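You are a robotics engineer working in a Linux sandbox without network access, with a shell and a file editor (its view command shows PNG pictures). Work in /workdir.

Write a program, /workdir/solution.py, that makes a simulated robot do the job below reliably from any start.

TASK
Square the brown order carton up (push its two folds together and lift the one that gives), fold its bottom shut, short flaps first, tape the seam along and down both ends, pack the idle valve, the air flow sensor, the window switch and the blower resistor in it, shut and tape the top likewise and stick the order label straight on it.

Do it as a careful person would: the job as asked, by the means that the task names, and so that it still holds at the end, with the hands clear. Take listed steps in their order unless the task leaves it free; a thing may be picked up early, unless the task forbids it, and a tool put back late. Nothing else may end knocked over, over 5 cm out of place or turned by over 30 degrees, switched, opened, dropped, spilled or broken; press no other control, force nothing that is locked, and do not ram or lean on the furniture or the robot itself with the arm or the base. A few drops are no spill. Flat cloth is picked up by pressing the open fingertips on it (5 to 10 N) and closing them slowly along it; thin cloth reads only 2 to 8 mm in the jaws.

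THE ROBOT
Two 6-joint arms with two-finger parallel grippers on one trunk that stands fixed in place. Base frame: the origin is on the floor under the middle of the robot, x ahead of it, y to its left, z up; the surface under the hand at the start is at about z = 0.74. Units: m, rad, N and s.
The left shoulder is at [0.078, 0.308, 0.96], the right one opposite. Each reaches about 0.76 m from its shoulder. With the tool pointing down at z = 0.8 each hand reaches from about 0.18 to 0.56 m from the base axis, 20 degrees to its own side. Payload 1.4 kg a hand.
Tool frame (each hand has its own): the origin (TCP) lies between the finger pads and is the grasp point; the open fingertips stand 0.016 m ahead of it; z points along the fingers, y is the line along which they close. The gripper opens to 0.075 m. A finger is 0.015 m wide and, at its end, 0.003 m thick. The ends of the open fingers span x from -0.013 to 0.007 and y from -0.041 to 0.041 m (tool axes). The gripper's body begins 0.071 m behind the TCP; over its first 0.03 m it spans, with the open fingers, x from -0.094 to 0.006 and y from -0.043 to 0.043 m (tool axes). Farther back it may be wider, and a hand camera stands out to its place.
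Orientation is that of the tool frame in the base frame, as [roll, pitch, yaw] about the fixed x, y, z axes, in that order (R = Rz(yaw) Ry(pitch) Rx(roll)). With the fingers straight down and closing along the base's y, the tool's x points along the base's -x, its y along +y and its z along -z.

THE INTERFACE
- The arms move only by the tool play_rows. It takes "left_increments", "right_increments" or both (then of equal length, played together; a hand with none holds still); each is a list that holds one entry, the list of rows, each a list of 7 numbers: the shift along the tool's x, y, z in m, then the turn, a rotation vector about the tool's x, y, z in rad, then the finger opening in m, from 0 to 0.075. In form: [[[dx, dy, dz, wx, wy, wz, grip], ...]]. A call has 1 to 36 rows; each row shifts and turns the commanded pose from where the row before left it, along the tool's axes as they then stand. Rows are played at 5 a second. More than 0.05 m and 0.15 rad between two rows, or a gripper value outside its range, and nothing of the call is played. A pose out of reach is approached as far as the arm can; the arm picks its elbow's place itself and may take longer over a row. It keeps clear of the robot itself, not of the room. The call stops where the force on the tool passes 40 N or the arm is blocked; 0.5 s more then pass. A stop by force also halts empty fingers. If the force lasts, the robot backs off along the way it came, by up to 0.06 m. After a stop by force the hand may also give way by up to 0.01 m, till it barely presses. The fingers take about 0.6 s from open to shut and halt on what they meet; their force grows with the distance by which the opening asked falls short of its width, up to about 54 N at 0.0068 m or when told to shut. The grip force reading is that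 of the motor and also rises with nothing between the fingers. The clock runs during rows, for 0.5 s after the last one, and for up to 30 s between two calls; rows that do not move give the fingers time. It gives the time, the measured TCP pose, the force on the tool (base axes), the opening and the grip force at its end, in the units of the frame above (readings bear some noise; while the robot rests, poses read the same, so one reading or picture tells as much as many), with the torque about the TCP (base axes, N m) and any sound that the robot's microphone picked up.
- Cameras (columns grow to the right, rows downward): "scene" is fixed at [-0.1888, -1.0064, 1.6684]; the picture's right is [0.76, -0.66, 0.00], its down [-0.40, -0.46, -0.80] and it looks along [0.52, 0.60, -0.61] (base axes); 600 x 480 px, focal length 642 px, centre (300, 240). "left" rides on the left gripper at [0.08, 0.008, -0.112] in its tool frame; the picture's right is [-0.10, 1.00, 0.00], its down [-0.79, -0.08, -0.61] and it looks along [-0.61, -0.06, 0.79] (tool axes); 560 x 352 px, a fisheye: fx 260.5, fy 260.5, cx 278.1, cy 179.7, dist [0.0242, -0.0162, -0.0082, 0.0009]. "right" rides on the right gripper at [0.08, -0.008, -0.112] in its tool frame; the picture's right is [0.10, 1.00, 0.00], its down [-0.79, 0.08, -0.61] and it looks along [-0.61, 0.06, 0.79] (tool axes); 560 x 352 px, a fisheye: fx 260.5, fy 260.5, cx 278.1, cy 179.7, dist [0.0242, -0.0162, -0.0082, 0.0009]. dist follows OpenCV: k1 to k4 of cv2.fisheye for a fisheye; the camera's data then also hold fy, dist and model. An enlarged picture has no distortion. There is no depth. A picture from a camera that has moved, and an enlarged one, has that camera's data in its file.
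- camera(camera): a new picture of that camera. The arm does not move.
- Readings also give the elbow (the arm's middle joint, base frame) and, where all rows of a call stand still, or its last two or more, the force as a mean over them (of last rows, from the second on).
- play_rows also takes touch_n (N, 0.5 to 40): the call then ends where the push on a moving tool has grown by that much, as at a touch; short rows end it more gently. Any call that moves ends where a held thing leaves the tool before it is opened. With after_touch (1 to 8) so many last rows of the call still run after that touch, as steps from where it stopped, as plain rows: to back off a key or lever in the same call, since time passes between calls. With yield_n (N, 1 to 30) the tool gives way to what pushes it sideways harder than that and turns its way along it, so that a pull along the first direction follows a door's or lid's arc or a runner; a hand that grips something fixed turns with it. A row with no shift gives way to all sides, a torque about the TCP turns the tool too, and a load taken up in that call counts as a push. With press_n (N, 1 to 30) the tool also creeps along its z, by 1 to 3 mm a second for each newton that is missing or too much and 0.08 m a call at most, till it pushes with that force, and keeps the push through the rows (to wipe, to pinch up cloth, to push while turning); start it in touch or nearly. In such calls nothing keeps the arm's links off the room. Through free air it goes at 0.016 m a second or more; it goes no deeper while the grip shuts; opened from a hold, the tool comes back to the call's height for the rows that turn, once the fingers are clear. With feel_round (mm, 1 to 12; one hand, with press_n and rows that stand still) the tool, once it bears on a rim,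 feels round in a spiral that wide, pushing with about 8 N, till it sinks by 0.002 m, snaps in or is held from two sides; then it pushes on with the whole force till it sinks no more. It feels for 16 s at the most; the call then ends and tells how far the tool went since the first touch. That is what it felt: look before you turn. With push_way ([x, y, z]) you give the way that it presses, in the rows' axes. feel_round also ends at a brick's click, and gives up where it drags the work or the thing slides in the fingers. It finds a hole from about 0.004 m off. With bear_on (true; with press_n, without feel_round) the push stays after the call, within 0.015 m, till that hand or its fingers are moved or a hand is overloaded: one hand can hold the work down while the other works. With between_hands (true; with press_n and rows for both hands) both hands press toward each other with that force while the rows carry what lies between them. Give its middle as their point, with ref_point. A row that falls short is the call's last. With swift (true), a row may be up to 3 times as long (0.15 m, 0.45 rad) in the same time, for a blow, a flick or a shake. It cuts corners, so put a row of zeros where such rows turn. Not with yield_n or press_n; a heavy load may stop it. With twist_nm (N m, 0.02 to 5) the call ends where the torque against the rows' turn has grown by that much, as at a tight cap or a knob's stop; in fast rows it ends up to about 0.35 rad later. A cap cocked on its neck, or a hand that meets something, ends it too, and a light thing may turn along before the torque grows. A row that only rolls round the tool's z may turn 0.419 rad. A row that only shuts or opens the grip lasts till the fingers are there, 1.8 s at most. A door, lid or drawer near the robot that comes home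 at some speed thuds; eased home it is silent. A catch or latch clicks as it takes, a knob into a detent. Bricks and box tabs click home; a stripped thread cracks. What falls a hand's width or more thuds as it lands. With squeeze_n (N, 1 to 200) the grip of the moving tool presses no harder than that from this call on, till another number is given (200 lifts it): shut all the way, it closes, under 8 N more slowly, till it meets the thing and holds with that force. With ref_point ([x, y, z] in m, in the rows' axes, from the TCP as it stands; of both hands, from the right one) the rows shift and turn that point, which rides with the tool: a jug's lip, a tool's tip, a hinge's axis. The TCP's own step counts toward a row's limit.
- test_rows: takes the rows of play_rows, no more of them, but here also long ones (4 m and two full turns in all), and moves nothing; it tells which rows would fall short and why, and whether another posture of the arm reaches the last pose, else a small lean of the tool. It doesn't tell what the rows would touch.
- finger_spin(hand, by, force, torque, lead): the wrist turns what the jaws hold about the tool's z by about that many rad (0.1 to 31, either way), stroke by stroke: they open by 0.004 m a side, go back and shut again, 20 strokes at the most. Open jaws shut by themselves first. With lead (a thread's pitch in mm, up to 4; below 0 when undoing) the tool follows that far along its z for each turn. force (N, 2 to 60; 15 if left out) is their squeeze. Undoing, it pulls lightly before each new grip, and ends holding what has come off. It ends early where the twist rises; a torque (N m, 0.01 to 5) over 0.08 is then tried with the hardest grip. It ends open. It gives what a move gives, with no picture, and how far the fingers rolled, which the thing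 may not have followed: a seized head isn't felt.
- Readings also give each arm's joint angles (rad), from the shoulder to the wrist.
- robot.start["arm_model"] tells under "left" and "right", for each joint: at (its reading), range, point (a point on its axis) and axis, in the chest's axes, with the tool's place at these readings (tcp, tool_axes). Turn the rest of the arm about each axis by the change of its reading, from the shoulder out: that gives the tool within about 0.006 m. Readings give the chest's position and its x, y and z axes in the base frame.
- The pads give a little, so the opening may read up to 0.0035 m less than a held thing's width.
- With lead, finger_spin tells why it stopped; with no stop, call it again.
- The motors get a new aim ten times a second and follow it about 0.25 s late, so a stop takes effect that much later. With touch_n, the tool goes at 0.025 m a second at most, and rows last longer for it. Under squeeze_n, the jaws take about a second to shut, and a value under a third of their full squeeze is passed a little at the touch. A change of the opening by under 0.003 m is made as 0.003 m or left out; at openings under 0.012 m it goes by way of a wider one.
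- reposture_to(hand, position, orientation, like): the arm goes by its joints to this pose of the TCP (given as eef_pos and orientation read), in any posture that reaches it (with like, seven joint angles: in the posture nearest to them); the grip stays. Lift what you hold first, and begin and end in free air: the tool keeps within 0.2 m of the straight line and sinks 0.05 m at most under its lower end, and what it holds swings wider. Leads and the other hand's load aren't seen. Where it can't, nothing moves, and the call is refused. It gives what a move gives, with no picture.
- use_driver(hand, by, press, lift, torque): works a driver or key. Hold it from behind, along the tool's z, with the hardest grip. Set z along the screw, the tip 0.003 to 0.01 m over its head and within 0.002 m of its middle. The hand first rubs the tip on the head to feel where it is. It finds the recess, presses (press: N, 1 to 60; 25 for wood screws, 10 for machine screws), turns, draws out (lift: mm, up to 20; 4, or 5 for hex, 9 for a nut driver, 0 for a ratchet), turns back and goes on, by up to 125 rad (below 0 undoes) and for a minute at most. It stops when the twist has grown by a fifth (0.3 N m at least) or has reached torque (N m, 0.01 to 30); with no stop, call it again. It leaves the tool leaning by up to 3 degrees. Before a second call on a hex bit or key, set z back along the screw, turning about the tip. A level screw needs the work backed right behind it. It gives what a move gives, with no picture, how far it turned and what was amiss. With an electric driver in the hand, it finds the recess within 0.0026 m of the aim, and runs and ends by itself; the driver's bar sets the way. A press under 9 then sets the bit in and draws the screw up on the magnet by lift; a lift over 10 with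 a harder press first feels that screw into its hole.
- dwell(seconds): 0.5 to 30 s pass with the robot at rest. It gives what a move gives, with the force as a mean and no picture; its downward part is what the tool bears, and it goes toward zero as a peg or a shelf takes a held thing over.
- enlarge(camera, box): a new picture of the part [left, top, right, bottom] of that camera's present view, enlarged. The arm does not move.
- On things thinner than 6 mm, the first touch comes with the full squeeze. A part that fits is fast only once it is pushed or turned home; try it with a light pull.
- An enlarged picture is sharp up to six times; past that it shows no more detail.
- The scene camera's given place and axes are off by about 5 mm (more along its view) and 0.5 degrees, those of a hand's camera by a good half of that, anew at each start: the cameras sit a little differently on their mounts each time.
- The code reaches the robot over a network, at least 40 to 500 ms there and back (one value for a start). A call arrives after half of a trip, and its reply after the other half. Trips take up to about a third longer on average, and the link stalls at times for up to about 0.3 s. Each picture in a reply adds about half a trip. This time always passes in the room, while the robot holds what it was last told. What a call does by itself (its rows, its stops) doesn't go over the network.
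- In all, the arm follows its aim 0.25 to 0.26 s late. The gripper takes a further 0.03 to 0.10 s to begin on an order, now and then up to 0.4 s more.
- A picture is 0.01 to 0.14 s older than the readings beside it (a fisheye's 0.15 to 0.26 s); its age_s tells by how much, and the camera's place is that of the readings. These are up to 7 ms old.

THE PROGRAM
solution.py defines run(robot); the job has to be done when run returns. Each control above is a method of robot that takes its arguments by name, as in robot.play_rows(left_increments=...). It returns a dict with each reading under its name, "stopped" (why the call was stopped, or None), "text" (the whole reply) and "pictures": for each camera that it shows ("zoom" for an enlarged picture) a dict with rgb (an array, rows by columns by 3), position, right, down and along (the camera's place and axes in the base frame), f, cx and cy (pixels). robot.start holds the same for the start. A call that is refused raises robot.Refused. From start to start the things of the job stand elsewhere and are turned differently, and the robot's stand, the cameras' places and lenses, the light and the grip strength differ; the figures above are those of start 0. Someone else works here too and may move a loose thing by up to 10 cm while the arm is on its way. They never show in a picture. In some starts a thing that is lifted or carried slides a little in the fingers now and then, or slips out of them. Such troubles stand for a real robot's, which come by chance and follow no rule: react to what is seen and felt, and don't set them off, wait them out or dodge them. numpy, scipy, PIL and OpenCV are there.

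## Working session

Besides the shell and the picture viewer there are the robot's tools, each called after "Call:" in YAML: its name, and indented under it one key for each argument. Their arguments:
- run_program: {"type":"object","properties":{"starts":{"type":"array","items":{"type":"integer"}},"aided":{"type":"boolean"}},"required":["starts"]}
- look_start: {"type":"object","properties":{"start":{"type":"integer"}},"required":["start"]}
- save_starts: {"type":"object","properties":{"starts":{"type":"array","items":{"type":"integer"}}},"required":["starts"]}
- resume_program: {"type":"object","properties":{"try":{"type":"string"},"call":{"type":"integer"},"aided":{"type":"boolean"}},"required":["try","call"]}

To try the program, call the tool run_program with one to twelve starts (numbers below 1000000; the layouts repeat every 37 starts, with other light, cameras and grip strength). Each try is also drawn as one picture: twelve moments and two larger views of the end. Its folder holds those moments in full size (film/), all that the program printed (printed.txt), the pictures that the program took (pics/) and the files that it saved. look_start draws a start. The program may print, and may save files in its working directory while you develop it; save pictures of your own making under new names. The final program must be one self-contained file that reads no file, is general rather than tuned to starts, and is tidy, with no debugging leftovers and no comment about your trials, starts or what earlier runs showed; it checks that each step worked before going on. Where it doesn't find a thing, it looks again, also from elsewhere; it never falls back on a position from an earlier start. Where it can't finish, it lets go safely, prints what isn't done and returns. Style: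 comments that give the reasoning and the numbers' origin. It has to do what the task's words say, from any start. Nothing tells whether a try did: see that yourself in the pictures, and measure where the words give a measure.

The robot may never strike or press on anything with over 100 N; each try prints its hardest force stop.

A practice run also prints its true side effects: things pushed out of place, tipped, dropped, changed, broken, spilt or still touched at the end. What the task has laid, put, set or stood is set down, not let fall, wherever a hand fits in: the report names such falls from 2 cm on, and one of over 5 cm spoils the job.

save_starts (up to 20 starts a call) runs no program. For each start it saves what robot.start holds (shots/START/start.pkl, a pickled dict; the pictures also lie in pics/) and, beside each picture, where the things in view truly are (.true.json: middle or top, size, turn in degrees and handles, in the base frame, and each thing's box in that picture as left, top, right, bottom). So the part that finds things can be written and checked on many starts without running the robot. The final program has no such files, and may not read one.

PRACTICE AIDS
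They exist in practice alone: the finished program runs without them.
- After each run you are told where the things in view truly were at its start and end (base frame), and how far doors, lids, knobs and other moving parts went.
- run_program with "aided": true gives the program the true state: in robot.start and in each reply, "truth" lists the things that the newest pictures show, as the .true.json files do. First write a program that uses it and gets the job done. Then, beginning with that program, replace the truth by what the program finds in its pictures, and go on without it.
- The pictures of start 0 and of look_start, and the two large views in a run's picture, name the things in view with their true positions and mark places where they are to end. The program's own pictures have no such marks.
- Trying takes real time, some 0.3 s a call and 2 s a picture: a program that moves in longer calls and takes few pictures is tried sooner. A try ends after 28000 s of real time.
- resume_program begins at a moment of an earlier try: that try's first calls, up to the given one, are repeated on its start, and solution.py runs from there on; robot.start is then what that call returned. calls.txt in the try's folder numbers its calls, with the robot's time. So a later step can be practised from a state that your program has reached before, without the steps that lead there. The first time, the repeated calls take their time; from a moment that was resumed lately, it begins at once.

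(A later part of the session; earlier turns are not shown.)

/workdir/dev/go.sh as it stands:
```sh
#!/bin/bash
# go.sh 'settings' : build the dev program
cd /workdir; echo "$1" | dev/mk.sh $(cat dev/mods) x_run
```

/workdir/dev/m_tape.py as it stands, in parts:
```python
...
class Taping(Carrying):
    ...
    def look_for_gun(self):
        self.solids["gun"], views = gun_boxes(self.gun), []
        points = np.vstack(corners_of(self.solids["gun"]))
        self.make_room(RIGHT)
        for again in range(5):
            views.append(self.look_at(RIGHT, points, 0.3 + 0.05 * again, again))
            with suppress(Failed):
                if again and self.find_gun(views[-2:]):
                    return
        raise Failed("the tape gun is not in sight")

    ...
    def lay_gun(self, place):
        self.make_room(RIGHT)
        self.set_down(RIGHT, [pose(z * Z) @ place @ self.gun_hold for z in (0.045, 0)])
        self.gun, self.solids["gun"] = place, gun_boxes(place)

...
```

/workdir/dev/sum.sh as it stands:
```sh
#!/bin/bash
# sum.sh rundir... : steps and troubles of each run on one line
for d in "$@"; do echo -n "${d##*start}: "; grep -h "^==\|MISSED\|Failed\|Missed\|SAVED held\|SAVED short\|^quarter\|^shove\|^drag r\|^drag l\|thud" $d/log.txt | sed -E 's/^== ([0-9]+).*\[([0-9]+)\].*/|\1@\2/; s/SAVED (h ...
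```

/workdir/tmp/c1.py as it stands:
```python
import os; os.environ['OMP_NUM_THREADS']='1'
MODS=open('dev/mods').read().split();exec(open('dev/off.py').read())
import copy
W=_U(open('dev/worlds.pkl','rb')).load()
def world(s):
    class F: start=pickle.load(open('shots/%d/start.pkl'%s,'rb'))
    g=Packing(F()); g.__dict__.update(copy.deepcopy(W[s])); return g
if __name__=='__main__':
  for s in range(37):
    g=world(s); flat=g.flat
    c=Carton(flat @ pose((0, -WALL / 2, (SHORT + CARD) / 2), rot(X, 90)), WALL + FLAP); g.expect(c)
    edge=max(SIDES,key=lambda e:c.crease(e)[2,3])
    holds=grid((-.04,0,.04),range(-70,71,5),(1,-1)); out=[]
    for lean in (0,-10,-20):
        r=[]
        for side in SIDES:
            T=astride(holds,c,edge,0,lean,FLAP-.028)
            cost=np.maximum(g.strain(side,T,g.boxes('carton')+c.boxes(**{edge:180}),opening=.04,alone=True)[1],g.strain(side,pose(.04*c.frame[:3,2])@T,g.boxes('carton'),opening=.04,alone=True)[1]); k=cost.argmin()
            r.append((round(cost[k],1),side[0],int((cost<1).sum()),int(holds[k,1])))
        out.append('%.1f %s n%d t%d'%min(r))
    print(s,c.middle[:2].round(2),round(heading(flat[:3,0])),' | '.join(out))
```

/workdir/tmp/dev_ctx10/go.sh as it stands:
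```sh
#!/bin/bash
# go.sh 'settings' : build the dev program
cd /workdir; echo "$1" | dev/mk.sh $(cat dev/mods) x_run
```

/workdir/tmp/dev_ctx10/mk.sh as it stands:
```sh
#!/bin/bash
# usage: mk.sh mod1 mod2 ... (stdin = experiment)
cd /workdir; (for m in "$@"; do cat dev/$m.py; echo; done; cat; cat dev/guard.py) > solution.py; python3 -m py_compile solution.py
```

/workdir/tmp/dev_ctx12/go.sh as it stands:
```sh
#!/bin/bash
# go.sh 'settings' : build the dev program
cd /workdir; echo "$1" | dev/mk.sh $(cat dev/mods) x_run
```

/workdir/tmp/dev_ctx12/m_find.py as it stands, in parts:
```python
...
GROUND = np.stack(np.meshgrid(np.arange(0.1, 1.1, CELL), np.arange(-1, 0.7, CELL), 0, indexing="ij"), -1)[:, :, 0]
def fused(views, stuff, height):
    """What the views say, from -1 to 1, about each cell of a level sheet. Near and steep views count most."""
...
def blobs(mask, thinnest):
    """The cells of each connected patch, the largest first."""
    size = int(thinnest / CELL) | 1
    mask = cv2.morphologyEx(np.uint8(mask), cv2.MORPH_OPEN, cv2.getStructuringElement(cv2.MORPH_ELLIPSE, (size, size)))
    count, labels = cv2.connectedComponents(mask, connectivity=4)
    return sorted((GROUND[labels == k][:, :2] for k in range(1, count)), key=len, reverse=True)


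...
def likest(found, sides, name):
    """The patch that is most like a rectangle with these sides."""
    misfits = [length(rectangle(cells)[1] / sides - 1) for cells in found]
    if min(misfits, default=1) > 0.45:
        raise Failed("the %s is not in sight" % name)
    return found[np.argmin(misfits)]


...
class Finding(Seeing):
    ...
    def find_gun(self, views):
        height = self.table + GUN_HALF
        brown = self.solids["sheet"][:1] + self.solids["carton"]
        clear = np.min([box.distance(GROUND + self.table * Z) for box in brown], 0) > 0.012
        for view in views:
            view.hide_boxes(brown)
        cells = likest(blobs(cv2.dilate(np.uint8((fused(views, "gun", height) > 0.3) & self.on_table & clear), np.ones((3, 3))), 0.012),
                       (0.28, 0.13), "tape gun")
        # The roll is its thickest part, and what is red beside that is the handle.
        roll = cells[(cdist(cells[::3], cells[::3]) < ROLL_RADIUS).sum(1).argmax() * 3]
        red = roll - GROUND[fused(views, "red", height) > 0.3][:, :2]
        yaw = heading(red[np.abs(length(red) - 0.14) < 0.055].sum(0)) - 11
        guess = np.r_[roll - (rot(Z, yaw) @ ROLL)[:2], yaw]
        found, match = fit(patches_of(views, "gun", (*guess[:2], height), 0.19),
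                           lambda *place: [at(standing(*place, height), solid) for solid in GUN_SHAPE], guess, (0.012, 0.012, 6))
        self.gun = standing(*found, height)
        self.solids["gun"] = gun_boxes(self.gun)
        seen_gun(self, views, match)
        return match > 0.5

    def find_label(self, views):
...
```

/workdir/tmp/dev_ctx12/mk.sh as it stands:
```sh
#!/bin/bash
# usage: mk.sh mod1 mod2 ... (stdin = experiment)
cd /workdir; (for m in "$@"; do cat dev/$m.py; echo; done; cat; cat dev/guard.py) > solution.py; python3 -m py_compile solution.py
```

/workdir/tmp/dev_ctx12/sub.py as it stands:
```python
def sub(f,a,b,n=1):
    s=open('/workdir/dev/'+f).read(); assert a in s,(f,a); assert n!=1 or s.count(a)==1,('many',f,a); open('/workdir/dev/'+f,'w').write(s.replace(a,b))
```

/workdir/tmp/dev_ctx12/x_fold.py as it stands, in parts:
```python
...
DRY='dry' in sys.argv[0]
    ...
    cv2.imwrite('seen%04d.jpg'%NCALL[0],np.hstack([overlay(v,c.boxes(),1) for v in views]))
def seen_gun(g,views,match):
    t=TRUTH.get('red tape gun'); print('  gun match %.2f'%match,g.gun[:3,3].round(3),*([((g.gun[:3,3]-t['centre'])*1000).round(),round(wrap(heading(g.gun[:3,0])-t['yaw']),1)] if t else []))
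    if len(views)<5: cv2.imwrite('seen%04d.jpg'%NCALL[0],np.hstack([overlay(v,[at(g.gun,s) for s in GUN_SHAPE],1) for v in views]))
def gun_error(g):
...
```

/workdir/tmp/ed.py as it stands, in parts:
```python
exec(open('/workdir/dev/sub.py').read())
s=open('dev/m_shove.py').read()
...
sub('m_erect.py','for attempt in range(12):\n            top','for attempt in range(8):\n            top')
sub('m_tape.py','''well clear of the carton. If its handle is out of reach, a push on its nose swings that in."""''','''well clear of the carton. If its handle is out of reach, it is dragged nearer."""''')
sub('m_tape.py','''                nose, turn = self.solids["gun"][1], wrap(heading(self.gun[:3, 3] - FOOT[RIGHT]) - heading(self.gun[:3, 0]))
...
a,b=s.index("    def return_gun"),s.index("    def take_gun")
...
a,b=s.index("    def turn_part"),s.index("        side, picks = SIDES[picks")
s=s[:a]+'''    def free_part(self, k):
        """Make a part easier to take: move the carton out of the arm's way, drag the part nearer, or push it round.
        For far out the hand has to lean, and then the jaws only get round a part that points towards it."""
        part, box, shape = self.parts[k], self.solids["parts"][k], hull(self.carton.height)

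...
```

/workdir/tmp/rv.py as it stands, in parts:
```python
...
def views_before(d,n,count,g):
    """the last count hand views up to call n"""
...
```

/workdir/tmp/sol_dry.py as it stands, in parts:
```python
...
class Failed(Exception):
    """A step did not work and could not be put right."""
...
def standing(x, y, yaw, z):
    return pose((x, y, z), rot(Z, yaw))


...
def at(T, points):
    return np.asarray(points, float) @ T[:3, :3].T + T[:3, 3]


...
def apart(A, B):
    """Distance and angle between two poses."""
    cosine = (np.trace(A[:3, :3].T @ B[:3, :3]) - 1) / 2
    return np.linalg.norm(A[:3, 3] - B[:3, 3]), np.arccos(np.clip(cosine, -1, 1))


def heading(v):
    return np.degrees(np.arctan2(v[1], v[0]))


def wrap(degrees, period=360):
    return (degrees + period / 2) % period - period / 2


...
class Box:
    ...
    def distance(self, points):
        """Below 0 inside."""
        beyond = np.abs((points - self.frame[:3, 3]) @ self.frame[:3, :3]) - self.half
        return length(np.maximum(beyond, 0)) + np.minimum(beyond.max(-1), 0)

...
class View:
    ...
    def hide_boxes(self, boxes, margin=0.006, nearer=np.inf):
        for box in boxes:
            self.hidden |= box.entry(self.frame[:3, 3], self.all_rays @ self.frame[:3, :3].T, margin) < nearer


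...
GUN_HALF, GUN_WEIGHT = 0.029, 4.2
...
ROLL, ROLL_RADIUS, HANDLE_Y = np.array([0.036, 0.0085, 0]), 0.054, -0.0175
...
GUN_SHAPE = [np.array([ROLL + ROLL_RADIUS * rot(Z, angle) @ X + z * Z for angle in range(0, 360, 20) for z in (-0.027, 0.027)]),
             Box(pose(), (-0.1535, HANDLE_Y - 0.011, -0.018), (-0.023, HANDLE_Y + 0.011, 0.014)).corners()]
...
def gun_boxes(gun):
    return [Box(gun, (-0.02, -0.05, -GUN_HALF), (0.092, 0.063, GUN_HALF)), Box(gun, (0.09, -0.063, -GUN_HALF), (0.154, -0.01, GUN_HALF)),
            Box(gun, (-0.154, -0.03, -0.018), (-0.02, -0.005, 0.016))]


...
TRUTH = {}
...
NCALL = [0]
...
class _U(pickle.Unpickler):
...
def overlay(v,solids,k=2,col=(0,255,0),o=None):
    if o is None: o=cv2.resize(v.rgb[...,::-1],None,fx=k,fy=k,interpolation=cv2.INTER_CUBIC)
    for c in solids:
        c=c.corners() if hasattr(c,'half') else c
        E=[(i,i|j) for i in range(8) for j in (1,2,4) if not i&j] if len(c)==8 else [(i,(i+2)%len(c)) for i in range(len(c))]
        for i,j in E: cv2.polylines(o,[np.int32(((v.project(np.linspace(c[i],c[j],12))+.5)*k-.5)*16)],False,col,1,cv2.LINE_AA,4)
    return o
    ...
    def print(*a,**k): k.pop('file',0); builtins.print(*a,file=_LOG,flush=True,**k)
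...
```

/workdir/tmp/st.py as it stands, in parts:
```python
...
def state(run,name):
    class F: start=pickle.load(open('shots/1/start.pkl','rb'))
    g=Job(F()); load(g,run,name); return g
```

```bash
cd /workdir && cat dev/m_shove.py; dev/sum.sh runs/082_* 2>&1 | cut -c1-260 | head -80
```

```text
# ------------------------------------------------------------------ shoving and dragging things over the table

GYRATION = 0.135                              # about how far from its middle the carton bears on the table


def all_standing(xs, ys, yaws, z):
    x, y, yaw = grid(xs, ys, yaws).T
    return pose(np.c_[x, y, 0 * x + z], frame_zx(Z, arm_plane(np.radians(yaw))[0]))


def at_each(frames, points):
    return points @ np.swapaxes(frames[:, :3, :3], 1, 2) + frames[:, None, :3, 3]


def hull(height, top=FLAP):
    """The carton as one box in its own frame."""
    return Box(pose(), (-LONG / 2 - CARD, -SHORT / 2 - CARD, -height), (LONG / 2 + CARD, SHORT / 2 + CARD, top))


def remoteness(frames, goal):
    """About how far the corners of cartons lie from the goal's. Half a turn changes nothing."""
    return length(frames[..., :2, 3] - goal[:2, 3]) + 0.15 * np.arccos(np.abs(frames[..., :3, 0] @ goal[:3, 0]).clip(0, 1))


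class Shoving(Finding):

    def room_round(self, frames, thing, overhang=0.02, boxes=None):
        """How clear of the other things and of the table's edge a box would be in each frame."""
        points = at_each(frames, thing.points())
        return np.min([box.distance(points).min(1) for box in boxes or self.boxes("carton")]
                      + [within(self.outline, points).min(1) + overhang], 0)

    def better_place(self, frame, places, cost_at, gain):
        """The nearby place that makes the next step easiest, if it gains that much over the present one."""
        now = cost_at(frame)
        costs = [cost_at(place) + 3 * remoteness(place, frame) for place in places if now > gain]
        print('  cost here %.1f best %.1f' % (now, min(costs, default=now)))
        return places[np.argmin(costs)] if min(costs, default=now) < now - gain else None

    def shove_carton(self, goal):
        carton = self.carton
        carton.frame = self.shove(carton.frame, hull(carton.height, 0).placed(carton.frame), GYRATION, goal, self.solids["carton"])
        self.find_carton()

    def plan_shove(self, side, edge, inward, depth, moves, boxes):
        """The pose in which the shut fingers reach that deep past a point of an upper edge, and its cost."""
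        R = attitudes(side, edge, range(-30, 61, 10), range(-60, 61, 15), range(-100, 101, 25))
        R = R[(rise(R, -inward) > -35) & (rise(R, Z) > 15)]
        tips, ridges = (ends @ np.swapaxes(R, 1, 2) for ends in (RIDGE_START, RIDGE_WAY))
        lowest = tips[..., 2].min(1, keepdims=True)
        under = np.concatenate([tips, tips + ridges * ((lowest + depth - tips[..., 2]) / ridges[..., 2]).clip(0)[..., None]], 1)
        foremost = under[np.arange(len(R)), (under @ inward).argmax(1)]
        options = pose(edge - np.c_[foremost[:, :2], lowest + depth], R)
        return self.easiest(side, options, [pose(-0.018 * inward), *moves], boxes, over(10 - rise(R, -inward), 45),
                            touching=4, opening=0, alone=True)

    def shove(self, frame, thing, gyration, goal, own):
        """One push with a fingertip on a side of a box, towards the goal and with a second push in mind. frame lies at the
        thing's balance; own are its boxes among the solids. Gives the frame that should result."""
        boxes, shape = self.boxes(*own), thing.placed(inv(frame))
        depth, stride, pushes = min(2 * thing.half[2], 0.03), gyration / 27, []
        for turn, aside in product(INWARD.values(), np.linspace(-0.8, 0.8, 5)):
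            inward, along = rot(Z, turn).T[:2]
            spot = at(shape.frame, (aside * along - inward + Z) * shape.half)
            # With dry friction it slides along the push and turns by the push's leverage.
            step = pose(stride * inward, turn_by(stride * cross(spot, inward) * Z / gyration ** 2))
            where = at(frame, spot), frame[:3, :3] @ inward, depth
            cost, side = min((self.plan_shove(side, *where, [], boxes)[1], side) for side in SIDES)
            if cost < 4 and min(box.distance(where[0] - 0.018 * where[1] - depth * Z) for box in boxes) > 0.008:
                pushes += [(cost, side, where, np.array([np.linalg.matrix_power(step, k) for k in range(0, count, 2)]))
                           for count in range(3, 20, 2)]
        if not pushes:
            return frame
        ease, steps = np.array([push[0] for push in pushes]) / 100, np.array([push[3][-1] for push in pushes])
        first = remoteness(frame @ steps, goal)
        second = (remoteness((frame @ steps)[:, None] @ steps, goal) + ease + 0.015).min(1)
        wanted = min(0.03, self.room_round(frame[None], shape, 0.05, boxes)[0])
        costs = 0.25 * first + np.minimum(first, second) + over(wanted - self.room_round(frame @ steps, shape, 0.05, boxes), 0.08)
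        plans = []
        for k in np.argsort(costs + ease)[:40]:
            _, side, where, way = pushes[k]
            if len(plans) < 8:
                moves = frame @ way @ inv(frame)
                T, cost = self.plan_shove(side, *where, moves[-1:], boxes)
                plans += [(costs[k] + cost / 100 + over(cost - 4, 10), side, where[1], T, moves, cost)] * bool(cost < 6)
        if not plans:
            return frame
        _, side, inward, T, moves, cost = min(plans, key=lambda plan: plan[0])
        note(self, side, [T], [cost, 1000 + 1000 * remoteness(frame, goal), 1000 + 1000 * remoteness(moves[-1] @ frame, goal)])
        print('  shove from', frame[:2, 3].round(3), round(heading(frame[:3, 0])), 'to', (moves[-1] @ frame)[:2, 3].round(3), round(heading((moves[-1] @ frame)[:3, 0])), 'goal', goal[:2, 3].round(3), round(heading(goal[:3, 0])))
        off = pose(-0.018 * inward) @ T
        self.make_room(side)
        self.go(side, pose(0.03 * Z) @ off, 0)
        self.line({side: off}, pace=0.008, push={side: -Z * (thing.half[2] < 0.02)})       # by a low thing it slides on the table
        self.line({side: list(moves @ T)}, pace=0.008)
        self.line({side: [moves[-1] @ off, pose(0.03 * Z) @ moves[-1] @ off]}, pace=0.012, push={side: 0 * Z})
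        return moves[-1] @ frame

    def plan_drag(self, side, track, boxes):
        R = attitudes(side, track.mean(0), range(0, 76, 5), rolls=range(-45, 46, 15))
        return self.choose(side, [poking(spot, R, Z) for spot in track], [boxes] * len(track), [1 + R[:, 2, 2]] * len(track),
                           touching=4, opening=0, alone=True)

    def drag(self, tracks, press, boxes):
        """Fingertips bear on a thing's top and take it along their tracks. The table holds back with some 0.4 of the pressure."""
        ways = {side: self.plan_drag(side, track, boxes)[0] for side, track in tracks.items()}
        for side, track in tracks.items(): note(self, side, ways[side], [self.plan_drag(side, track, boxes)[1], 1000 + 1000 * length(track[-1] - track[0])])
        for side in SIDES:
            self.park(side)
        for side, way in ways.items():
            self.go(side, pose(0.025 * Z) @ way[0], 0)
        self.settle(*ways, within=0.003)
        self.line({side: way[0] for side, way in ways.items()}, pace=0.008)
        self.stay(ways, 3, push=dict.fromkeys(ways, -press * Z))
        self.line(ways, pace=0.006, rest=2, push={side: press * (0.4 * unit(track[-1] - track[0]) - Z) for side, track in tracks.items()})
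        for side in ways: trace(self, side, 'there')
        self.line({side: pose(0.04 * Z) @ way[-1] for side, way in ways.items()}, pace=0.008, push=dict.fromkeys(ways, 0 * Z))

    def draw_in(self, frame, own, spot, press, costs_of):
        """Drag a thing by one spot to a place nearby where it is much easier to take, if there is one. Gives its frame."""
        boxes, shifts = self.boxes(*own), grid(*[np.linspace(-0.1, 0.1, 9)] * 2, [0])
        room = np.min([self.room_round(pose(share * shifts), box, 0, boxes) for box in own for share in (0.5, 1)], 0)
        staying = length(shifts).argmin()
        costs = costs_of(pose(shifts) @ frame) + over(min(0.02, room[staying]) - room, 0.003) + 10 * length(shifts)
        track = at(frame, spot) + np.linspace(0, shifts[costs.argmin()], 3)
        cost, side = min((self.plan_drag(side, track, boxes)[1], side) for side in SIDES)
        print('  draw in: %.1f to %.1f, reach %.1f' % (costs[staying], costs.min(), cost), shifts[costs.argmin()])
        if cost > 8 or costs.min() > 0.7 * costs[staying]:
            return frame
        self.drag({side: track}, press, boxes)
        return pose(track[-1] - track[0]) @ frame
37:  |0@0 |1@29 F(the tape gun is not in sight)
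41:  |0@0 |1@29 |2@59 dragx4 |3@120 |4@150 short |5@229 held thud265 shove F(the carton does not stand as it should)
42:  |0@0 |1@29 |2@29 dragx2 |3@74 |4@88 short |5@159 drag held |6@260 shovex2 quarter |7@296 |8@404 short M(stopped in row 10 (left hand): the) F(stopped in row 10 (left hand): the force) F(the carton does not stand as it should)
47:  |0@0 |1@29 |2@59 dragx4 |3@121 |4@136 M(stopped in row 11 (right hand): th)x2 short |5@303 held |6@388 shove quarterx2 |7@434 |8@551 short |9@627 held F(the tape gun is not in sight)
50:  |0@0 |1@29 |2@29 |3@54 |4@83 short |5@149 heldx2 |6@304 shovex3 quarterx2 |7@361 |8@479 short |9@545 held |10@612 |11@639 |12@667
53:  |0@0 |1@29 |2@29 dragx8 |3@129 |4@192 short |5@259 held |6@342 shovex2 quarterx2 M(the right arm finds no clear way) quarterx12 F(the carton cannot be turned over)
60:  |0@0 |1@29 |2@29 dragx6 |3@111 |4@128 short |5@194 held thud240 M(stopped in row 32 (right hand): th) dragx2 M(stopped in row 4 (right hand): the) held thud334 M(stopped in row 5 (right hand): the) shovex6 held shove held M(stopped in row 7 (right hand): 
62:  |0@0 |1@29 |2@29 dragx2 |3@73 drag |4@117 short |5@181 heldx2 M(stopped in row 1 (right hand): the) held |6@436 shovex2 quarter shove quarterx6 F(the carton does not stand as it should)
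64:  |0@0 |1@29 |2@29 |3@55 |4@71 short |5@135 shove held |6@233 shovex2 quarterx5 |7@336 dragx3 M(a part has been moved)x2 |8@556 short |9@621 held |10@686 F(the tape gun is not in sight)
66:  |0@0 |1@29 |2@29 dragx2 |3@72 |4@88 short |5@152 shove held M(stopped in row 5 (left hand): the ) F(the carton does not stand as it should)
81:  |0@0 |1@29 drag M(stopped in row 8 (right hand): the) drag M(stopped in row 9 (right hand): the) drag M(stopped in row 9 (right hand): the) drag F(stopped in row 9 (right hand): the force)
83:  |0@0 |1@29 |2@29 dragx2 |3@73 |4@103 short |5@167 held |6@249 shove quarter |7@273 M(stopped in row 2 (right hand): the) |8@445 short |9@511 held |10@574 |11@600 |12@635
```

```bash
cd /workdir && for s in 37 47 64; do echo "== $s"; grep -n -E "gun match|lay_gun_ready|shift_gun|handle|^== " runs/082_start$s/log.txt | tail -9 | cut -c1-170; tail -3 runs/082_start$s/calls.txt | cut -c1-150; done; cat tmp/rv.py; cat tmp/st.py
```

```text
== 37
5:== 1 making room [29] t=50
6:  gun match 0.97 [ 0.558 -0.591  0.756] [16. 14. -7.] 2.9
7:lay_gun_ready right[2.52] [(5, 14, 110)]
8:shift_gun right[0.21] [(33, 33, -40)]
9:  handle 0.51 1325.1456
18:    self.lay_gun_ready()
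20:  File "solution.py", line 1936, in lay_gun_ready
21:    self.shift_gun(places[costs.argmin()])
23:  File "solution.py", line 1914, in shift_gun
75 140.6 s camera
76 140.9 s camera
77 141.2 s camera
== 47
166:  handle 0.84 1155.3804
169:  gun match 0.97 [ 0.54  -0.572  0.773] [-17.  -8.  -4.] -0.7
170:  handle 0.58 1119.613
205:== 6 turning it over [388] t=1032
226:== 7 packing the parts [434] t=1149
277:== 8 folding the top [551] t=1472
336:== 9 taping the top [627] t=1669
338:  gun match 0.98 [ 0.539 -0.569  0.773] [-17. -10.  -4.] -0.4
339:  handle 0.52 1115.1632
711 1883.8 s camera
712 1884.4 s camera
713 1885.1 s camera
== 64
97:  gun match 0.97 [ 0.542 -0.567  0.755] [ -7. -12.  -5.] -1.4
98:  handle 0.53 1062.1313
132:== 6 turning it over [233] t=518
182:== 7 packing the parts [336] t=723
275:== 8 folding the top [556] t=1221
324:== 9 taping the top [621] t=1370
327:  gun match 0.95 [ 0.54  -0.561  0.755] [ -7. -12.  -5.] -0.8
328:  handle 0.55 1150.0929
360:== 10 putting the tape gun back [686] t=1514
708 1547.2 s camera
709 1547.3 s camera
710 1547.4 s camera
exec(open('tmp/st.py').read())
import re,glob
def views_before(d,n,count,g):
    """the last count hand views up to call n"""
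    calls=[l for l in open(d+'/calls.txt').read().split('\n') if l.strip()]; k=0; files=[]
    pics=sorted([f for f in glob.glob(d+'/pics/*.png') if '/000_' not in f],key=lambda f:int(f.split('/')[-1].split('_')[0]))
    cams=[l for l in calls if re.search(r'camera|enlarge',l)]
    num=lambda l:int(re.search(r'\d+',l)[0])
    sel=[f for f,l in zip(pics,cams) if num(l)<=n][-count:]; views=[]
    for f in sel:
        p=loadpic(f); side=f.split('_')[-1][:-4]; v=View(side,p); a=g.arm[side]
        nominal=g.eye[side][0]@inv(a.mount); q=inverse(side,v.frame@inv(nominal))[0]; a.sliding=np.zeros(6); q=q+a.unread(q)
        v.joints,v.frame=q,forward(side,q)@g.eye[side][0]; v.hide(*body_balls(side,q,0)); v.mark_table(g.outline,g.table); views.append(v)
    return views
exec(open('tmp/c1.py').read().split("if __name")[0])
DRY=True
def state(run,name):
    class F: start=pickle.load(open('shots/1/start.pkl','rb'))
    g=Job(F()); load(g,run,name); return g
```

```bash
cd /workdir && dev/go.sh '' && cat > tmp/g1.py <<'E'
exec(open('tmp/rv.py').read())
ims=[]
for s,st,n in ((37,'found',74),(47,'gun4',710),(64,'s10',707)):
    d='runs/082_start%d'%s; g=state('082_start%d'%s,st); V=views_before(d,n,5,g)
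    ims.append(np.hstack([cv2.resize(v.rgb[...,::-1],None,fx=.6,fy=.6) for v in V]))
cv2.imwrite('tmp/a.png',np.vstack(ims))
E
python3 tmp/g1.py; sed -n 340,385p runs/082_start47/log.txt | cut -c1-200
```

```text
  [644] gap 0.0218 roller [ 388. -153.  -36.] F [ 2. -1. -8.] gun-true None 
SAVED gun4 after call 644 t=1715
beside left[   0.23 1042.92] [(39, -12, 14)]
SAVED held4 after call 650 t=1728
   >> [656] heard: rip
  [656] gap 0.0218 roller [127.   2. -36.] F [12.  4. -5.] gun-true None 
   >> [657] heard: rip
  [657] gap 0.0218 roller [126.  -1. -13.] F [13.  5. -4.] gun-true None 
  [661] gap 0.0218 roller [106.  -3.   9.] F [-1. -3.  2.] gun-true None 
  [662] gap 0.0218 roller [43. -3. 10.] F [4. 3. 4.] gun-true None 
beside left[   0.63 1036.64] [(32, -54, 17)]
   >> [667] heard: snap
  [667] gap 0.0218 roller [-18.  -1.  10.] F [4. 4. 2.] gun-true None 
  [668] gap 0.0218 roller [-74.   0.  10.] F [3. 4. 2.] gun-true None 
  [669] gap 0.0218 roller [-119.    2.   10.] F [ 1. -0.  4.] gun-true None 
  [673] gap 0.0218 roller [-108.  -12.   -4.] F [-4.  4. -5.] gun-true None 
  [674] gap 0.0218 roller [-103.   -6.   -6.] F [-2. -1.  2.] gun-true None 
  [674] gap 0.0218 roller [-103.   -6.   -6.] F [-2. -1.  2.] gun-true None 
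  [675] gap 0.0218 roller [-99.  -1.  -4.] F [-3. -1. -6.] gun-true None 
   r down 0.0218 err [ 3. -5.  6.] [-0. -0. -1.]
  seen [689] t=1838 match 0.952 [ 0.518 -0.195  0.797] yaw -43.1 shear 0.0 moved [ 13. -30.] | true btf=47 ftf=52 ltf=88 rtf=91 lw=90 [-11.  -4.  -3.] -2.1
  rivals [(5707, -581, np.float64(-0.83)), (5853, -582, np.float64(-0.83))]
  work cost 0.8
Traceback (most recent call last):
  File "solution.py", line 2615, in run
    g.persist(steps[k][1]); save(g,'s%d'%(k+1) if k else 'found')
    ~~~~~~~~~^^^^^^^^^^^^^
  File "solution.py", line 2439, in persist
    return step()
  File "solution.py", line 2079, in tape_seam
    self.fetch_gun(); save(self, 'gun%d' % self.packed)
    ~~~~~~~~~~~~~~^^
  File "solution.py", line 1945, in fetch_gun
    self.look_for_gun()
    ~~~~~~~~~~~~~~~~~^^
  File "solution.py", line 1901, in look_for_gun
    raise Failed("the tape gun is not in sight")
<run_path>.Failed: the tape gun is not in sight

   t=1883.3 btf=47
```

View /workdir/tmp/a.png

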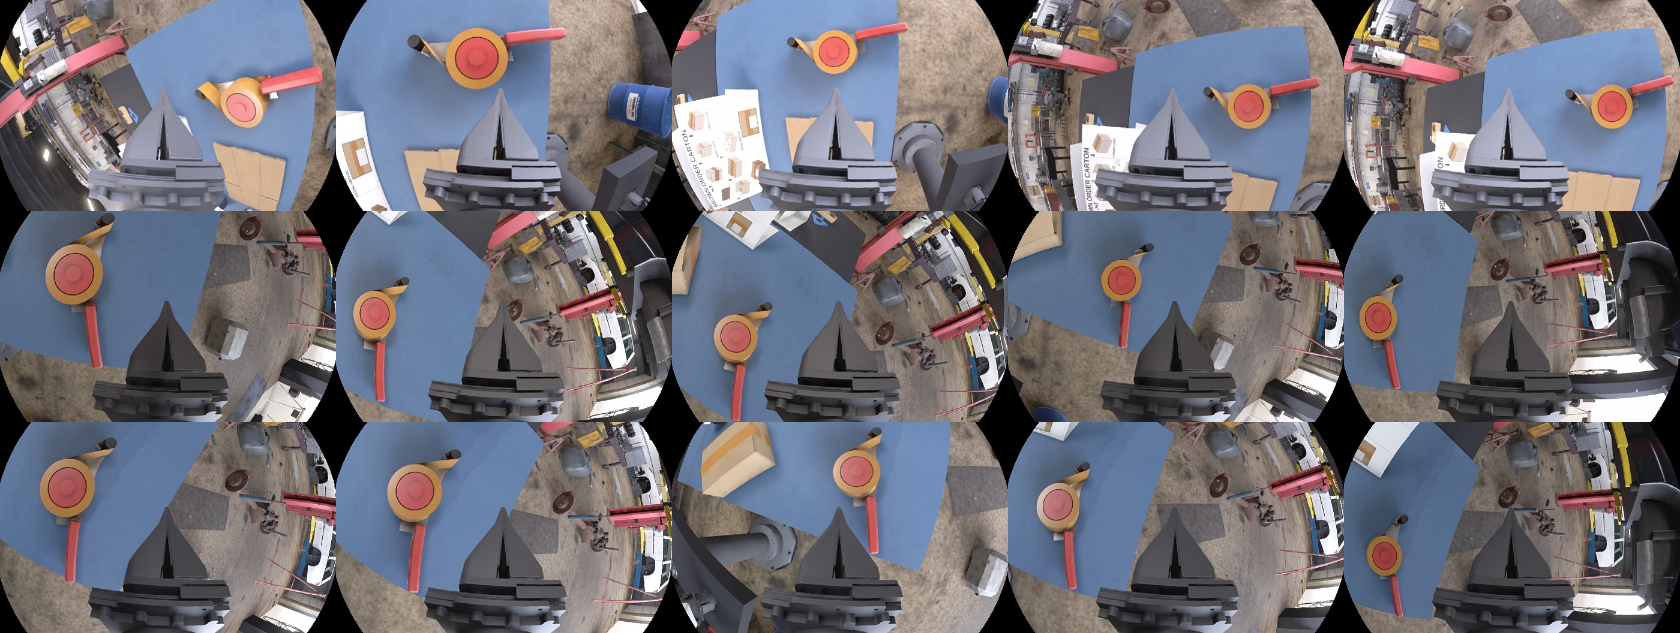

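```bash
cd /workdir && cp -r dev tmp/dev_ctx13 && python3 - <<'E'
exec(open('/workdir/dev/sub.py').read())
sub('m_find.py','''        height = self.table + GUN_HALF
        brown = self.solids["sheet"][:1] + self.solids["carton"]
        clear = np.min([box.distance(GROUND + self.table * Z) for box in brown], 0) > 0.012
        for view in views:
            view.hide_boxes(brown)
        cells = likest(blobs(cv2.dilate(np.uint8((fused(views, "gun", height) > 0.3) & self.on_table & clear), np.ones((3, 3))), 0.012),
                       (0.28, 0.13), "tape gun")
        # The roll is its thickest part, and what is red beside that is the handle.
        roll = cells[(cdist(cells[::3], cells[::3]) < ROLL_RADIUS).sum(1).argmax() * 3]
        red = roll - GROUND[fused(views, "red", height) > 0.3][:, :2]
''','''        """The roll's hub is the broadest red thing on the table, and what is red beside that is the handle."""
        height = self.table + GUN_HALF
        for view in views:
            view.hide_boxes(self.solids["sheet"][:1] + self.solids["carton"])
        roll = GROUND[self.on_table][cv2.blur(fused(views, "red", height + GUN_HALF), (15, 15))[self.on_table].argmax(), :2]
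        red = roll - GROUND[fused(views, "red", height) > 0.3][:, :2]
''')
sub('m_find.py','''        self.gun = standing(*found, height)
        self.solids["gun"] = gun_boxes(self.gun)
        seen_gun(self, views, match)
        return match > 0.5
''','''        seen_gun(self, views, match, standing(*found, height))
        if match < 0.6:
            raise Failed("the tape gun is not in sight")
        self.expect_gun(standing(*found, height))

    def expect_gun(self, gun):
        self.gun, self.solids["gun"] = gun, gun_boxes(gun)
''')
sub('m_tape.py','''            with suppress(Failed):
                if again and self.find_gun(views[-2:]):
                    return
''','''            with suppress(Failed):
                if again:
                    return self.find_gun(views[-2:])
''')
sub('m_tape.py','self.gun, self.solids["gun"] = place, gun_boxes(place)','self.expect_gun(place)')
sub('x_fold.py','''def seen_gun(g,views,match):
    t=TRUTH.get('red tape gun'); print('  gun match %.2f'%match,g.gun[:3,3].round(3),*([((g.gun[:3,3]-t['centre'])*1000).round(),round(wrap(heading(g.gun[:3,0])-t['yaw']),1)] if t else []))
    if len(views)<5: cv2.imwrite('seen%04d.jpg'%NCALL[0],np.hstack([overlay(v,[at(g.gun,s) for s in GUN_SHAPE],1) for v in views]))''','''def seen_gun(g,views,match,G):
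    t=TRUTH.get('red tape gun'); print('  gun [%d] match %.2f'%(NCALL[0],match),G[:3,3].round(3),round(heading(G[:3,0])),*([((G[:3,3]-t['centre'])*1000).round(),round(wrap(heading(G[:3,0])-t['yaw']),1)] if t else []))
    if len(views)<5 and not DRY: cv2.imwrite('seen%04d.jpg'%NCALL[0],np.hstack([overlay(v,[at(G,s) for s in GUN_SHAPE],1) for v in views]))''')
E
grep -n "find_gun\|look_for_gun" dev/*.py | cut -c1-150
dev/go.sh '' && cat > tmp/g1.py <<'E'
exec(open('tmp/rv.py').read())
for s,st,n in ((37,'found',74),(47,'gun4',710),(64,'s10',707)):
    d='runs/082_start%d'%s; g=state('082_start%d'%s,st); V=views_before(d,n,5,g)
    for k in range(4): g.find_gun(V[k:k+2])
for d in sorted(glob.glob('runs/07[5-9]_*')+glob.glob('runs/08[12]_*')):
    try: g=state(d[5:],'found')
    except Exception as e: continue
    old=g.gun; V=views_before(d,29,14,g); print(d,end='')
    g.find_gun(V); e=apart(old,g.gun)
    if e[0]>.003 or e[1]>.03: print('      DIFF',e)
E
python3 tmp/g1.py | cut -c1-90 | awk 'NR<=12 || /DIFF/ || !/match (0.9|1.0)/'
```

```text
dev/m_find.py:62:        self.find_gun(views)
dev/m_find.py:156:    def find_gun(self, views):
dev/m_tape.py:89:    def look_for_gun(self):
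dev/m_tape.py:97:                    return self.find_gun(views[-2:])
dev/m_tape.py:111:        self.look_for_gun()
dev/m_tape.py:125:                self.look_for_gun()
dev/m_tape.py:138:            self.look_for_gun()
dev/m_tape.py:142:        self.look_for_gun()
dev/m_tape.py:151:        self.look_for_gun()
dev/m_tape.py:160:                self.look_for_gun()
dev/stubs.py:17:Finding.find_gun=_fg
  gun [29] match 0.97 [ 0.452 -0.717  0.756] 9
  gun [29] match 0.99 [ 0.451 -0.719  0.756] 10
  gun [29] match 0.99 [ 0.451 -0.72   0.756] 10
  gun [29] match 0.99 [ 0.451 -0.719  0.756] 10
  gun [673] match 1.00 [ 0.54  -0.573  0.773] 29
  gun [673] match 1.00 [ 0.539 -0.572  0.773] 30
  gun [673] match 0.99 [ 0.54  -0.571  0.773] 30
  gun [673] match 0.99 [ 0.54  -0.573  0.773] 30
  gun [1359] match 0.97 [ 0.54  -0.56   0.755] 30
  gun [1359] match 0.98 [ 0.537 -0.562  0.755] 30
  gun [1359] match 0.98 [ 0.537 -0.563  0.755] 29
  gun [1359] match 0.98 [ 0.538 -0.562  0.755] 29
      DIFF (np.float64(0.0031170811525995587), np.float64(0.00613044686569404))
runs/078_start27  gun [1765] match 0.89 [ 0.651 -0.513  0.773] 9
      DIFF (np.float64(0.003075199888399335), np.float64(0.005263602631797004))
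```

```bash
cd /workdir && for s in 53 64 83; do echo "=== $s"; awk '/^== 6/,/^== 7/' runs/082_start$s/log.txt | grep -v "rivals\|SAVED\|shove " | head -24 | cut -c1-170; done
```

```text
=== 53
== 6 turning it over [342] t=829
  cost here 124.7 best 0.7
  seen [351] t=864 match 0.989 [ 0.383 -0.278  0.865] yaw -68.8 shear 0.0 moved [ 2. -3.] | true lw=88 [ 2.  3. -9.] 1.1
  cost here 3.0 best 0.5
  seen [360] t=888 match 0.981 [ 0.415 -0.265  0.865] yaw -79.6 shear 0.0 moved [-6.  3.] | true lw=88 [ 3.  3. -9.] 2.0
  cost here 0.4 best 0.4
quarter_turn right[0.] [(-23, 59, -49)]
   l up err [  3. -13.  15.] [-8.  4.  0.]
   r up err [-7. 21.  7.] [-5.  6. -1.]
   t=917.5 bbf=90 fbf=90 lbf=90 lw=88  box [ 0.431 -0.275  0.826] yaw -86.8 z [-1.   -0.06 -0.  ]
  seen [379] t=928 match 0.982 [ 0.459 -0.305  0.818] yaw -92.9 shear 0.0 moved [  2. -48.] | true lw=88 [ 3.  0. -8.] 0.7
quarter_turn right[0.] [(-13, 49, -30)]
MISSED the right arm finds no clear way
  seen [389] t=956 match 0.989 [ 0.464 -0.325  0.818] yaw -100.5 shear 0.0 moved [  5. -20.] | true lw=88 [ 2.  3. -7.] 0.8
quarter_turn right[0.] [(-27, 44, 54)]
   l up err [ 0. -4.  7.] [ 0.  4. -2.]
   r up err [2. 3. 6.] [-0. -3. -3.]
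   t=975.3 bbf=90 fbf=90 rbf=91 lw=88  box [ 0.46  -0.33   0.826] yaw -100.2 z [-0.98  0.18  0.  ]
  seen [407] t=986 match 0.983 [ 0.382 -0.312  0.816] yaw -100.2 shear 0.0 moved [-41.   6.] | true lw=88 [-79.  16.  -9.] 0.2
quarter_turn right[0.] [(-27, 44, 54)]
   l up err [-1. -5. -2.] [ 1.  4. -4.]
   r up err [3. 2. 5.] [-1. -5. -2.]
   t=1003.5 bbf=90 fbf=90 lw=88  box [ 0.459 -0.331  0.826] yaw -99.7 z [-0.99  0.17  0.  ]
  seen [424] t=1015 match 0.995 [ 0.381 -0.314  0.816] yaw -99.1 shear 0.0 moved [-42.   5.] | true lw=88 [-79.  13.  -9.] 0.3
=== 64
== 6 turning it over [233] t=518
  cost here 116.0 best 0.2
  seen [239] t=537 match 0.976 [ 0.47  -0.187  0.862] yaw -52.4 shear 0.0 moved [  5. -12.] | true lw=88 [  6. -10.  -5.] -1.4
  cost here 2.3 best 0.2
  seen [246] t=554 match 0.962 [ 0.495 -0.166  0.862] yaw -64.9 shear 0.0 moved [-9. -1.] | true lw=88 [  5. -13.  -5.] -1.9
  cost here 0.0 best 0.0
quarter_turn right[0.] [(-11, 67, 49)]
   l up err [  6. -11.  16.] [-6.  0. -1.]
   r up err [-7. 21.  5.] [-7.  4.  0.]
   t=584.0 bbf=90 fbf=90 lbf=90 rbf=90 lw=88  box [ 0.491 -0.14   0.867] yaw -60.8 z [ 0.  0. -1.]
  seen [265] t=593 match 0.977 [ 0.496 -0.142  0.862] yaw -62.6 shear 0.0 moved [-37.   6.] | true lw=88 [ 10. -14.  -5.] -1.3
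  cost here 0.0 best 0.0
quarter_turn right[0.] [(-10, 67, 50)]
   l up err [  7. -12.  17.] [-6.  0.  1.]
   r up err [-7. 22.  5.] [-8.  4. -0.]
   t=615.1 bbf=90 fbf=90 lbf=90 rbf=90 lw=88  box [ 0.49  -0.119  0.867] yaw -58.9 z [-0. -0. -1.]
  seen [283] t=624 match 0.974 [ 0.495 -0.119  0.862] yaw -60.4 shear 0.0 moved [-39.   3.] | true lw=88 [ 10. -13.  -5.] -1.3
  cost here 0.0 best 0.0
quarter_turn right[0.01] [(5, 71, -19)]
   l up err [ 3. -4.  3.] [-8.  4. -2.]
   r up err [-2.  6.  9.] [-6. -1.  0.]
   t=647.3 bbf=90 fbf=90 lbf=90 rbf=90 lw=88  box [ 0.543 -0.07   0.892] yaw -57.4 z [-0.46 -0.29 -0.84]
  seen [300] t=657 match 0.984 [ 0.492 -0.12   0.862] yaw -58.6 shear 0.0 moved [-40. -22.] | true lw=88 [  6. -17. -13.] -1.1
  cost here 0.0 best 0.0
=== 83
== 6 turning it over [249] t=600
  cost here 130.1 best 0.3
  seen [256] t=618 match 0.983 [ 0.427 -0.102  0.872] yaw -58.2 shear 0.0 moved [-11. -10.] | true  [ 1.  3. -8.] 0.9
  cost here 0.4 best 0.2
quarter_turn right[0.] [(-13, 64, -48)]
   l up err [ 12. -11.  18.] [-1. -1. -2.]
   r up err [-16.  18.  12.] [-8.  4. -1.]
   t=643.9 fbf=90 lbf=90 rbf=90 lw=88  box [ 0.375 -0.116  0.796] yaw -55.9 z [-0. -0.  1.]
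  seen [273] t=655 match 0.984 [ 0.369 -0.114  0.789] yaw -54.9 shear 0.0 moved [-95. -34.] | true lw=88 [-3.  5. -7.] 0.1
== 7 packing the parts [273] t=655
```

```bash
cd /workdir && for s in 42 47 50 62 60; do echo "=== $s"; awk '/^== 6/,/^== 7/' runs/082_start$s/log.txt | grep -v "rivals\|SAVED\|shove \|cost here" | grep -A4 quarter_turn | head -20 | cut -c1-170 | sed 's/ltf.*box/box/; s/| true.*//'; done
```

```text
=== 42
quarter_turn right[0.05] [(-27, 58, 52)]
   l up err [  4. -20.  30.] [-6.  5. -1.]
   r up err [-2. 16.  8.] [-2.  2. -1.]
   t=754.8 lbf=90 rbf=90 lw=88  box [ 0.415 -0.293  0.791] yaw -63.3 z [-0. -0.  1.]
  seen [296] t=768 match 0.981 [ 0.416 -0.279  0.786] yaw -61.3 shear 0.0 moved [-76.   7.] 
=== 47
quarter_turn right[0.21] [(10, 71, -44)]
   l up err [ 1. -2.  4.] [-10.   8.  -2.]
   r up err [-2.  5.  7.] [-0. -5.  0.]
   t=1091.5 bbf=90 fbf=90 lbf=90 rbf=93 lw=89  box [ 0.576 -0.211  0.901] yaw -65.3 z [-0.91 -0.42  0.03]
  seen [415] t=1106 match 0.986 [ 0.567 -0.216  0.833] yaw -67.0 shear 0.0 moved [4. 5.] 
quarter_turn right[0.11] [(27, 74, -21)]
   l up err [ 1. -5.  5.] [-2.  5. -4.]
   r up err [4. 4. 4.] [ 6. -6. -2.]
   t=1133.9 bbf=90 fbf=90 lbf=90 rbf=92 lw=89  box [ 0.539 -0.228  0.858] yaw -62.3 z [0.02 0.01 1.  ]
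  seen [434] t=1149 match 0.971 [ 0.528 -0.234  0.797] yaw -64.6 shear 0.0 moved [ 1. -1.] 
=== 50
quarter_turn right[0.01] [(-18, 63, 52)]
   l up err [  5. -15.  19.] [-7.  3. -1.]
   r up err [-5. 23.  4.] [-6.  5.  1.]
   t=765.5 bbf=90 fbf=90 lbf=90 rbf=90 lw=88  box [ 0.543 -0.197  0.831] yaw 109.4 z [-0.94 -0.33  0.  ]
  seen [343] t=776 match 0.988 [ 0.532 -0.178  0.831] yaw -67.8 shear 0.0 moved [ 4. 28.] 
quarter_turn right[0.] [(10, 71, -14)]
   l up err [-1. -4.  4.] [-2.  5. -3.]
   r up err [2. 6. 2.] [ 3. -2. -3.]
   t=800.6 bbf=90 lbf=90 rbf=90 lw=88  box [ 0.504 -0.187  0.84 ] yaw 113.8 z [-0.18 -0.09  0.98]
  seen [361] t=812 match 0.972 [ 0.491 -0.196  0.794] yaw -66.3 shear 0.0 moved [-2. -3.] 
=== 62
quarter_turn right[0.] [(-2, 56, 65)]
   l up err [ -2. -24.  25.] [-8.  2. -2.]
   r up err [-5. 22.  4.] [-8.  4. -2.]
   t=1000.5 bbf=90 fbf=90 lbf=90 rbf=91 lw=88  box [ 0.542 -0.145  0.882] yaw -78.4 z [ 0. -0. -1.]
  seen [471] t=1011 match 0.994 [ 0.538 -0.147  0.878] yaw -80.2 shear 0.0 moved [-31.  20.] 
--
quarter_turn right[0.] [(-2, 56, 66)]
   l up err [ -6. -18.  14.] [-10.   3.  -1.]
   r up err [-5. 25. 12.] [-8.  4. -1.]
   t=1056.1 bbf=90 fbf=90 lbf=90 rbf=90 lw=88  box [ 0.556 -0.178  0.882] yaw -78.1 z [ 0. -0. -1.]
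  seen [495] t=1066 match 0.995 [ 0.538 -0.166  0.878] yaw -86.2 shear 0.0 moved [-44.  25.] 
quarter_turn right[0.] [(-2, 56, 65)]
   l up err [-10. -25.  19.] [-9.  3. -3.]
   r up err [-5. 21. 10.] [-8.  4. -0.]
   t=1088.0 bbf=90 fbf=90 lbf=90 rbf=90 lw=88  box [ 0.543 -0.143  0.882] yaw -82.4 z [ 0. -0. -1.]
  seen [513] t=1098 match 0.997 [ 0.534 -0.145  0.878] yaw -86.8 shear 0.0 moved [-47.  19.] 
quarter_turn right[0.] [(-2, 56, 50)]
   l up err [ -7. -19.  17.] [-11.   2.  -2.]
   r up err [-5. 20. 11.] [-9.  3. -2.]
   t=1118.4 bbf=90 fbf=90 lbf=90 rbf=90 lw=88  box [ 0.539 -0.124  0.882] yaw -84.0 z [-0. -0. -1.]
=== 60
quarter_turn right[0.03] [(-25, 59, 53)]
   l up err [  9. -16.  89.] [-1. -1. -3.]
   r up err [11. 23. 26.] [-9.  3. -2.]
   t=1374.1 bbf=87 fbf=87 lbf=90 rbf=90 lw=88  box [ 0.427 -0.152  0.886] yaw -49.3 z [-0. -0. -1.]
  seen [654] t=1385 match 0.970 [ 0.419 -0.145  0.882] yaw -50.4 shear 0.0 moved [-55. -27.] 
--
quarter_turn right[0.06] [(-26, 59, 53)]
   l up err [ 7. -5.  1.] [-3.  2. -4.]
   r up err [18. 13. 21.] [-4.  1. -1.]
   t=1464.4 bbf=87 fbf=87 lbf=90 rbf=90 lw=88  box [ 0.507 -0.153  0.907] yaw -54.7 z [-0.77 -0.56 -0.31]
  seen [692] t=1475 match 0.968 [ 0.477 -0.162  0.835] yaw -53.1 shear 0.0 moved [ 4. -6.] 
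quarter_turn right[0.13] [(-5, 64, -54)]
   l up err [10. -4. 11.] [-1.  2. -5.]
   r up err [26. 19. 34.] [ 4. -3. -2.]
   t=1496.5 bbf=87 fbf=87 lbf=90 rbf=90 lw=88  box [ 0.482 -0.182  0.885] yaw -53.5 z [-0.76 -0.53  0.37]
  seen [710] t=1508 match 0.997 [ 0.477 -0.177  0.833] yaw -51.8 shear 0.0 moved [34. 11.] 
quarter_turn right[0.21] [(-5, 64, -54)]
   l up err [10. -7. 12.] [-2.  4. -5.]
   r up err [26. 17. 30.] [ 6. -3. -2.]
   t=1524.2 bbf=86 fbf=87 lbf=90 rbf=90 lw=88  box [ 0.482 -0.199  0.881] yaw -48.8 z [-0.72 -0.59  0.36]
```

```bash
cd /workdir && cat tmp/e2.py; grep SAVED runs/082_start64/log.txt | tr '\n' ';'; cat dev/mk.sh; sed -n 1,60p dev/m_erect.py | grep -n "def \|\"\"\"" ; awk '/def stand_up/,0' dev/m_erect.py dev/m_job.py dev/m_pack.py dev/m_label.py | head -30
```

```text
def shot(g,tag):
    trace(g,LEFT,tag); a=zoomat(g,at(g.carton.frame,(-.03,0,0)),210)['rgb']; b=cam(g,LEFT)['rgb']; print('     ',truth_line(),end=''); box_of(TRUTH)
    IMS.append(np.vstack([cv2.resize(a,(400,320)),cv2.resize(b,(400,251))])[...,::-1]); cv2.imwrite('x.png',np.hstack(IMS))
IMS=[]
def hold_flaps(self):
    along, skew, lean, turned = grid((-0.08, -0.06, -0.04), range(-20, 21, 10), range(-30, 61, 5), (1, -1)).T
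    way, lean = arm_plane(np.radians(skew)), np.radians(lean)[:, None]
    R = frame_zy(np.sin(lean) * way[0] - np.cos(lean) * Z, turned[:, None] * way[1])
    T = self.holding_pose(self.carton.frame @ held_at(along[:, None] * X + CARD / 2 * Z, R), OPEN, UP + ALONG[:2], 0.06)
    print((inv(self.carton.frame)@T).round(3))
    self.go(LEFT, pose(0.07 * Z) @ T, OPEN)
    self.settle(LEFT); shot(self,'above')
    self.line({LEFT: pose(.04*Z)@T}, pace=0.008, push={LEFT: -4.3 * Z}); shot(self,'half')
    self.line({LEFT: T}, pace=0.008, push={LEFT: -10 * Z}); shot(self,'down')
    self.stay([LEFT], 4, push={LEFT: -16 * Z}); shot(self,'16')
    raise Failed('x')
Taping.hold_flaps=hold_flaps
def FIX(g): Job.to_workplace=Job.fetch_gun=lambda *a:None
SAVED found after call 29 t=48;SAVED s2 after call 29 t=48;SAVED s3 after call 55 t=131;SAVED s4 after call 71 t=175;SAVED short0 after call 108 t=255;SAVED s5 after call 135 t=316;SAVED gun0 after call 184 t=414;SAVED held0 after call 190 t=425;SAVED s6 after call 233 t=518;SAVED shoved after call 246 t=554;SAVED shoved_265 after call 265 t=593;SAVED shoved_283 after call 283 t=624;SAVED shoved_300 after call 300 t=657;SAVED s7 after call 336 t=723;SAVED s8 after call 556 t=1221;SAVED short4 after call 594 t=1312;SAVED s9 after call 621 t=1370;SAVED gun4 after call 637 t=1408;SAVED held4 after call 643 t=1418;SAVED s10 after call 686 t=1514;#!/bin/bash
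# usage: mk.sh mod1 mod2 ... (stdin = experiment)
cd /workdir; (for m in "$@"; do cat dev/$m.py; echo; done; cat; cat dev/guard.py) > solution.py; python3 -m py_compile solution.py
11:def prodding(flat, fold, higher=0.0):
12:    """Tool poses with one finger on the table and a corner of the other on a fold, and how unlike the best one each is."""
29:def fold_arc(flat, angle, radius=SHORT):
30:    """How the fold that gives has moved when the carton has opened by that angle."""
36:    def plan_opening(self, flat, higher=0.0):
37:        """The hand that lifts, its pose on the raised fold, the other's pose on the lower fold, and the cost."""
50:    def look_for_flat(self):
60:    def clear_flat(self):
    def stand_up(self):
        """Parts that lie where the carton has to stand are first moved aside."""
        self.solids["parts"] = []
        site, ideal = self.workplace()
        self.expect_parts(self.parts)
        for _ in range(4):
            if self.workplace()[1] < ideal + 2:
                break
            k = hull(self.carton.height).placed(site).distance(np.array(self.parts)[:, :3, 3]).argmin()
            self.handle_part(self.lay_ready, k, 1 + PART_GRIPS[:, 2, 2], site, 2)
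        self.to_workplace(self.working_costs)

    def pack(self):
        for _ in range(30):
            if self.packed == 4:
                return
            self.handle_part(self.pack_next)
        raise Failed("not all parts can be packed")

# ------------------------------------------------------------------ the label
# Held by its free end, the tab, it bends a third of the way along, and the rest droops by 15 degrees.

TAB, REST, DROOP = LABEL[0] / 3, LABEL[0] * 2 / 3, 15
# Ways to hold the tab: place along its edge, turn on it and which way round. The jaws take 0.018 of the 0.024 that overhang.
TAB_HOLDS = grid((-0.02, 0, 0.02), range(-45, 46, 15), (1, -1))
TAB_WAYS = arm_plane(np.radians(TAB_HOLDS[:, 1]))[0]
TAB_GRIPS = held_at(TAB_HOLDS[:, :1] * Y + (0.018 - TAB - 0.007 * np.abs(TAB_WAYS[:, 1:2])) * X, frame_zy(TAB_WAYS, TAB_HOLDS[:, 2:] * Z))


def tab_frame(bend):
```

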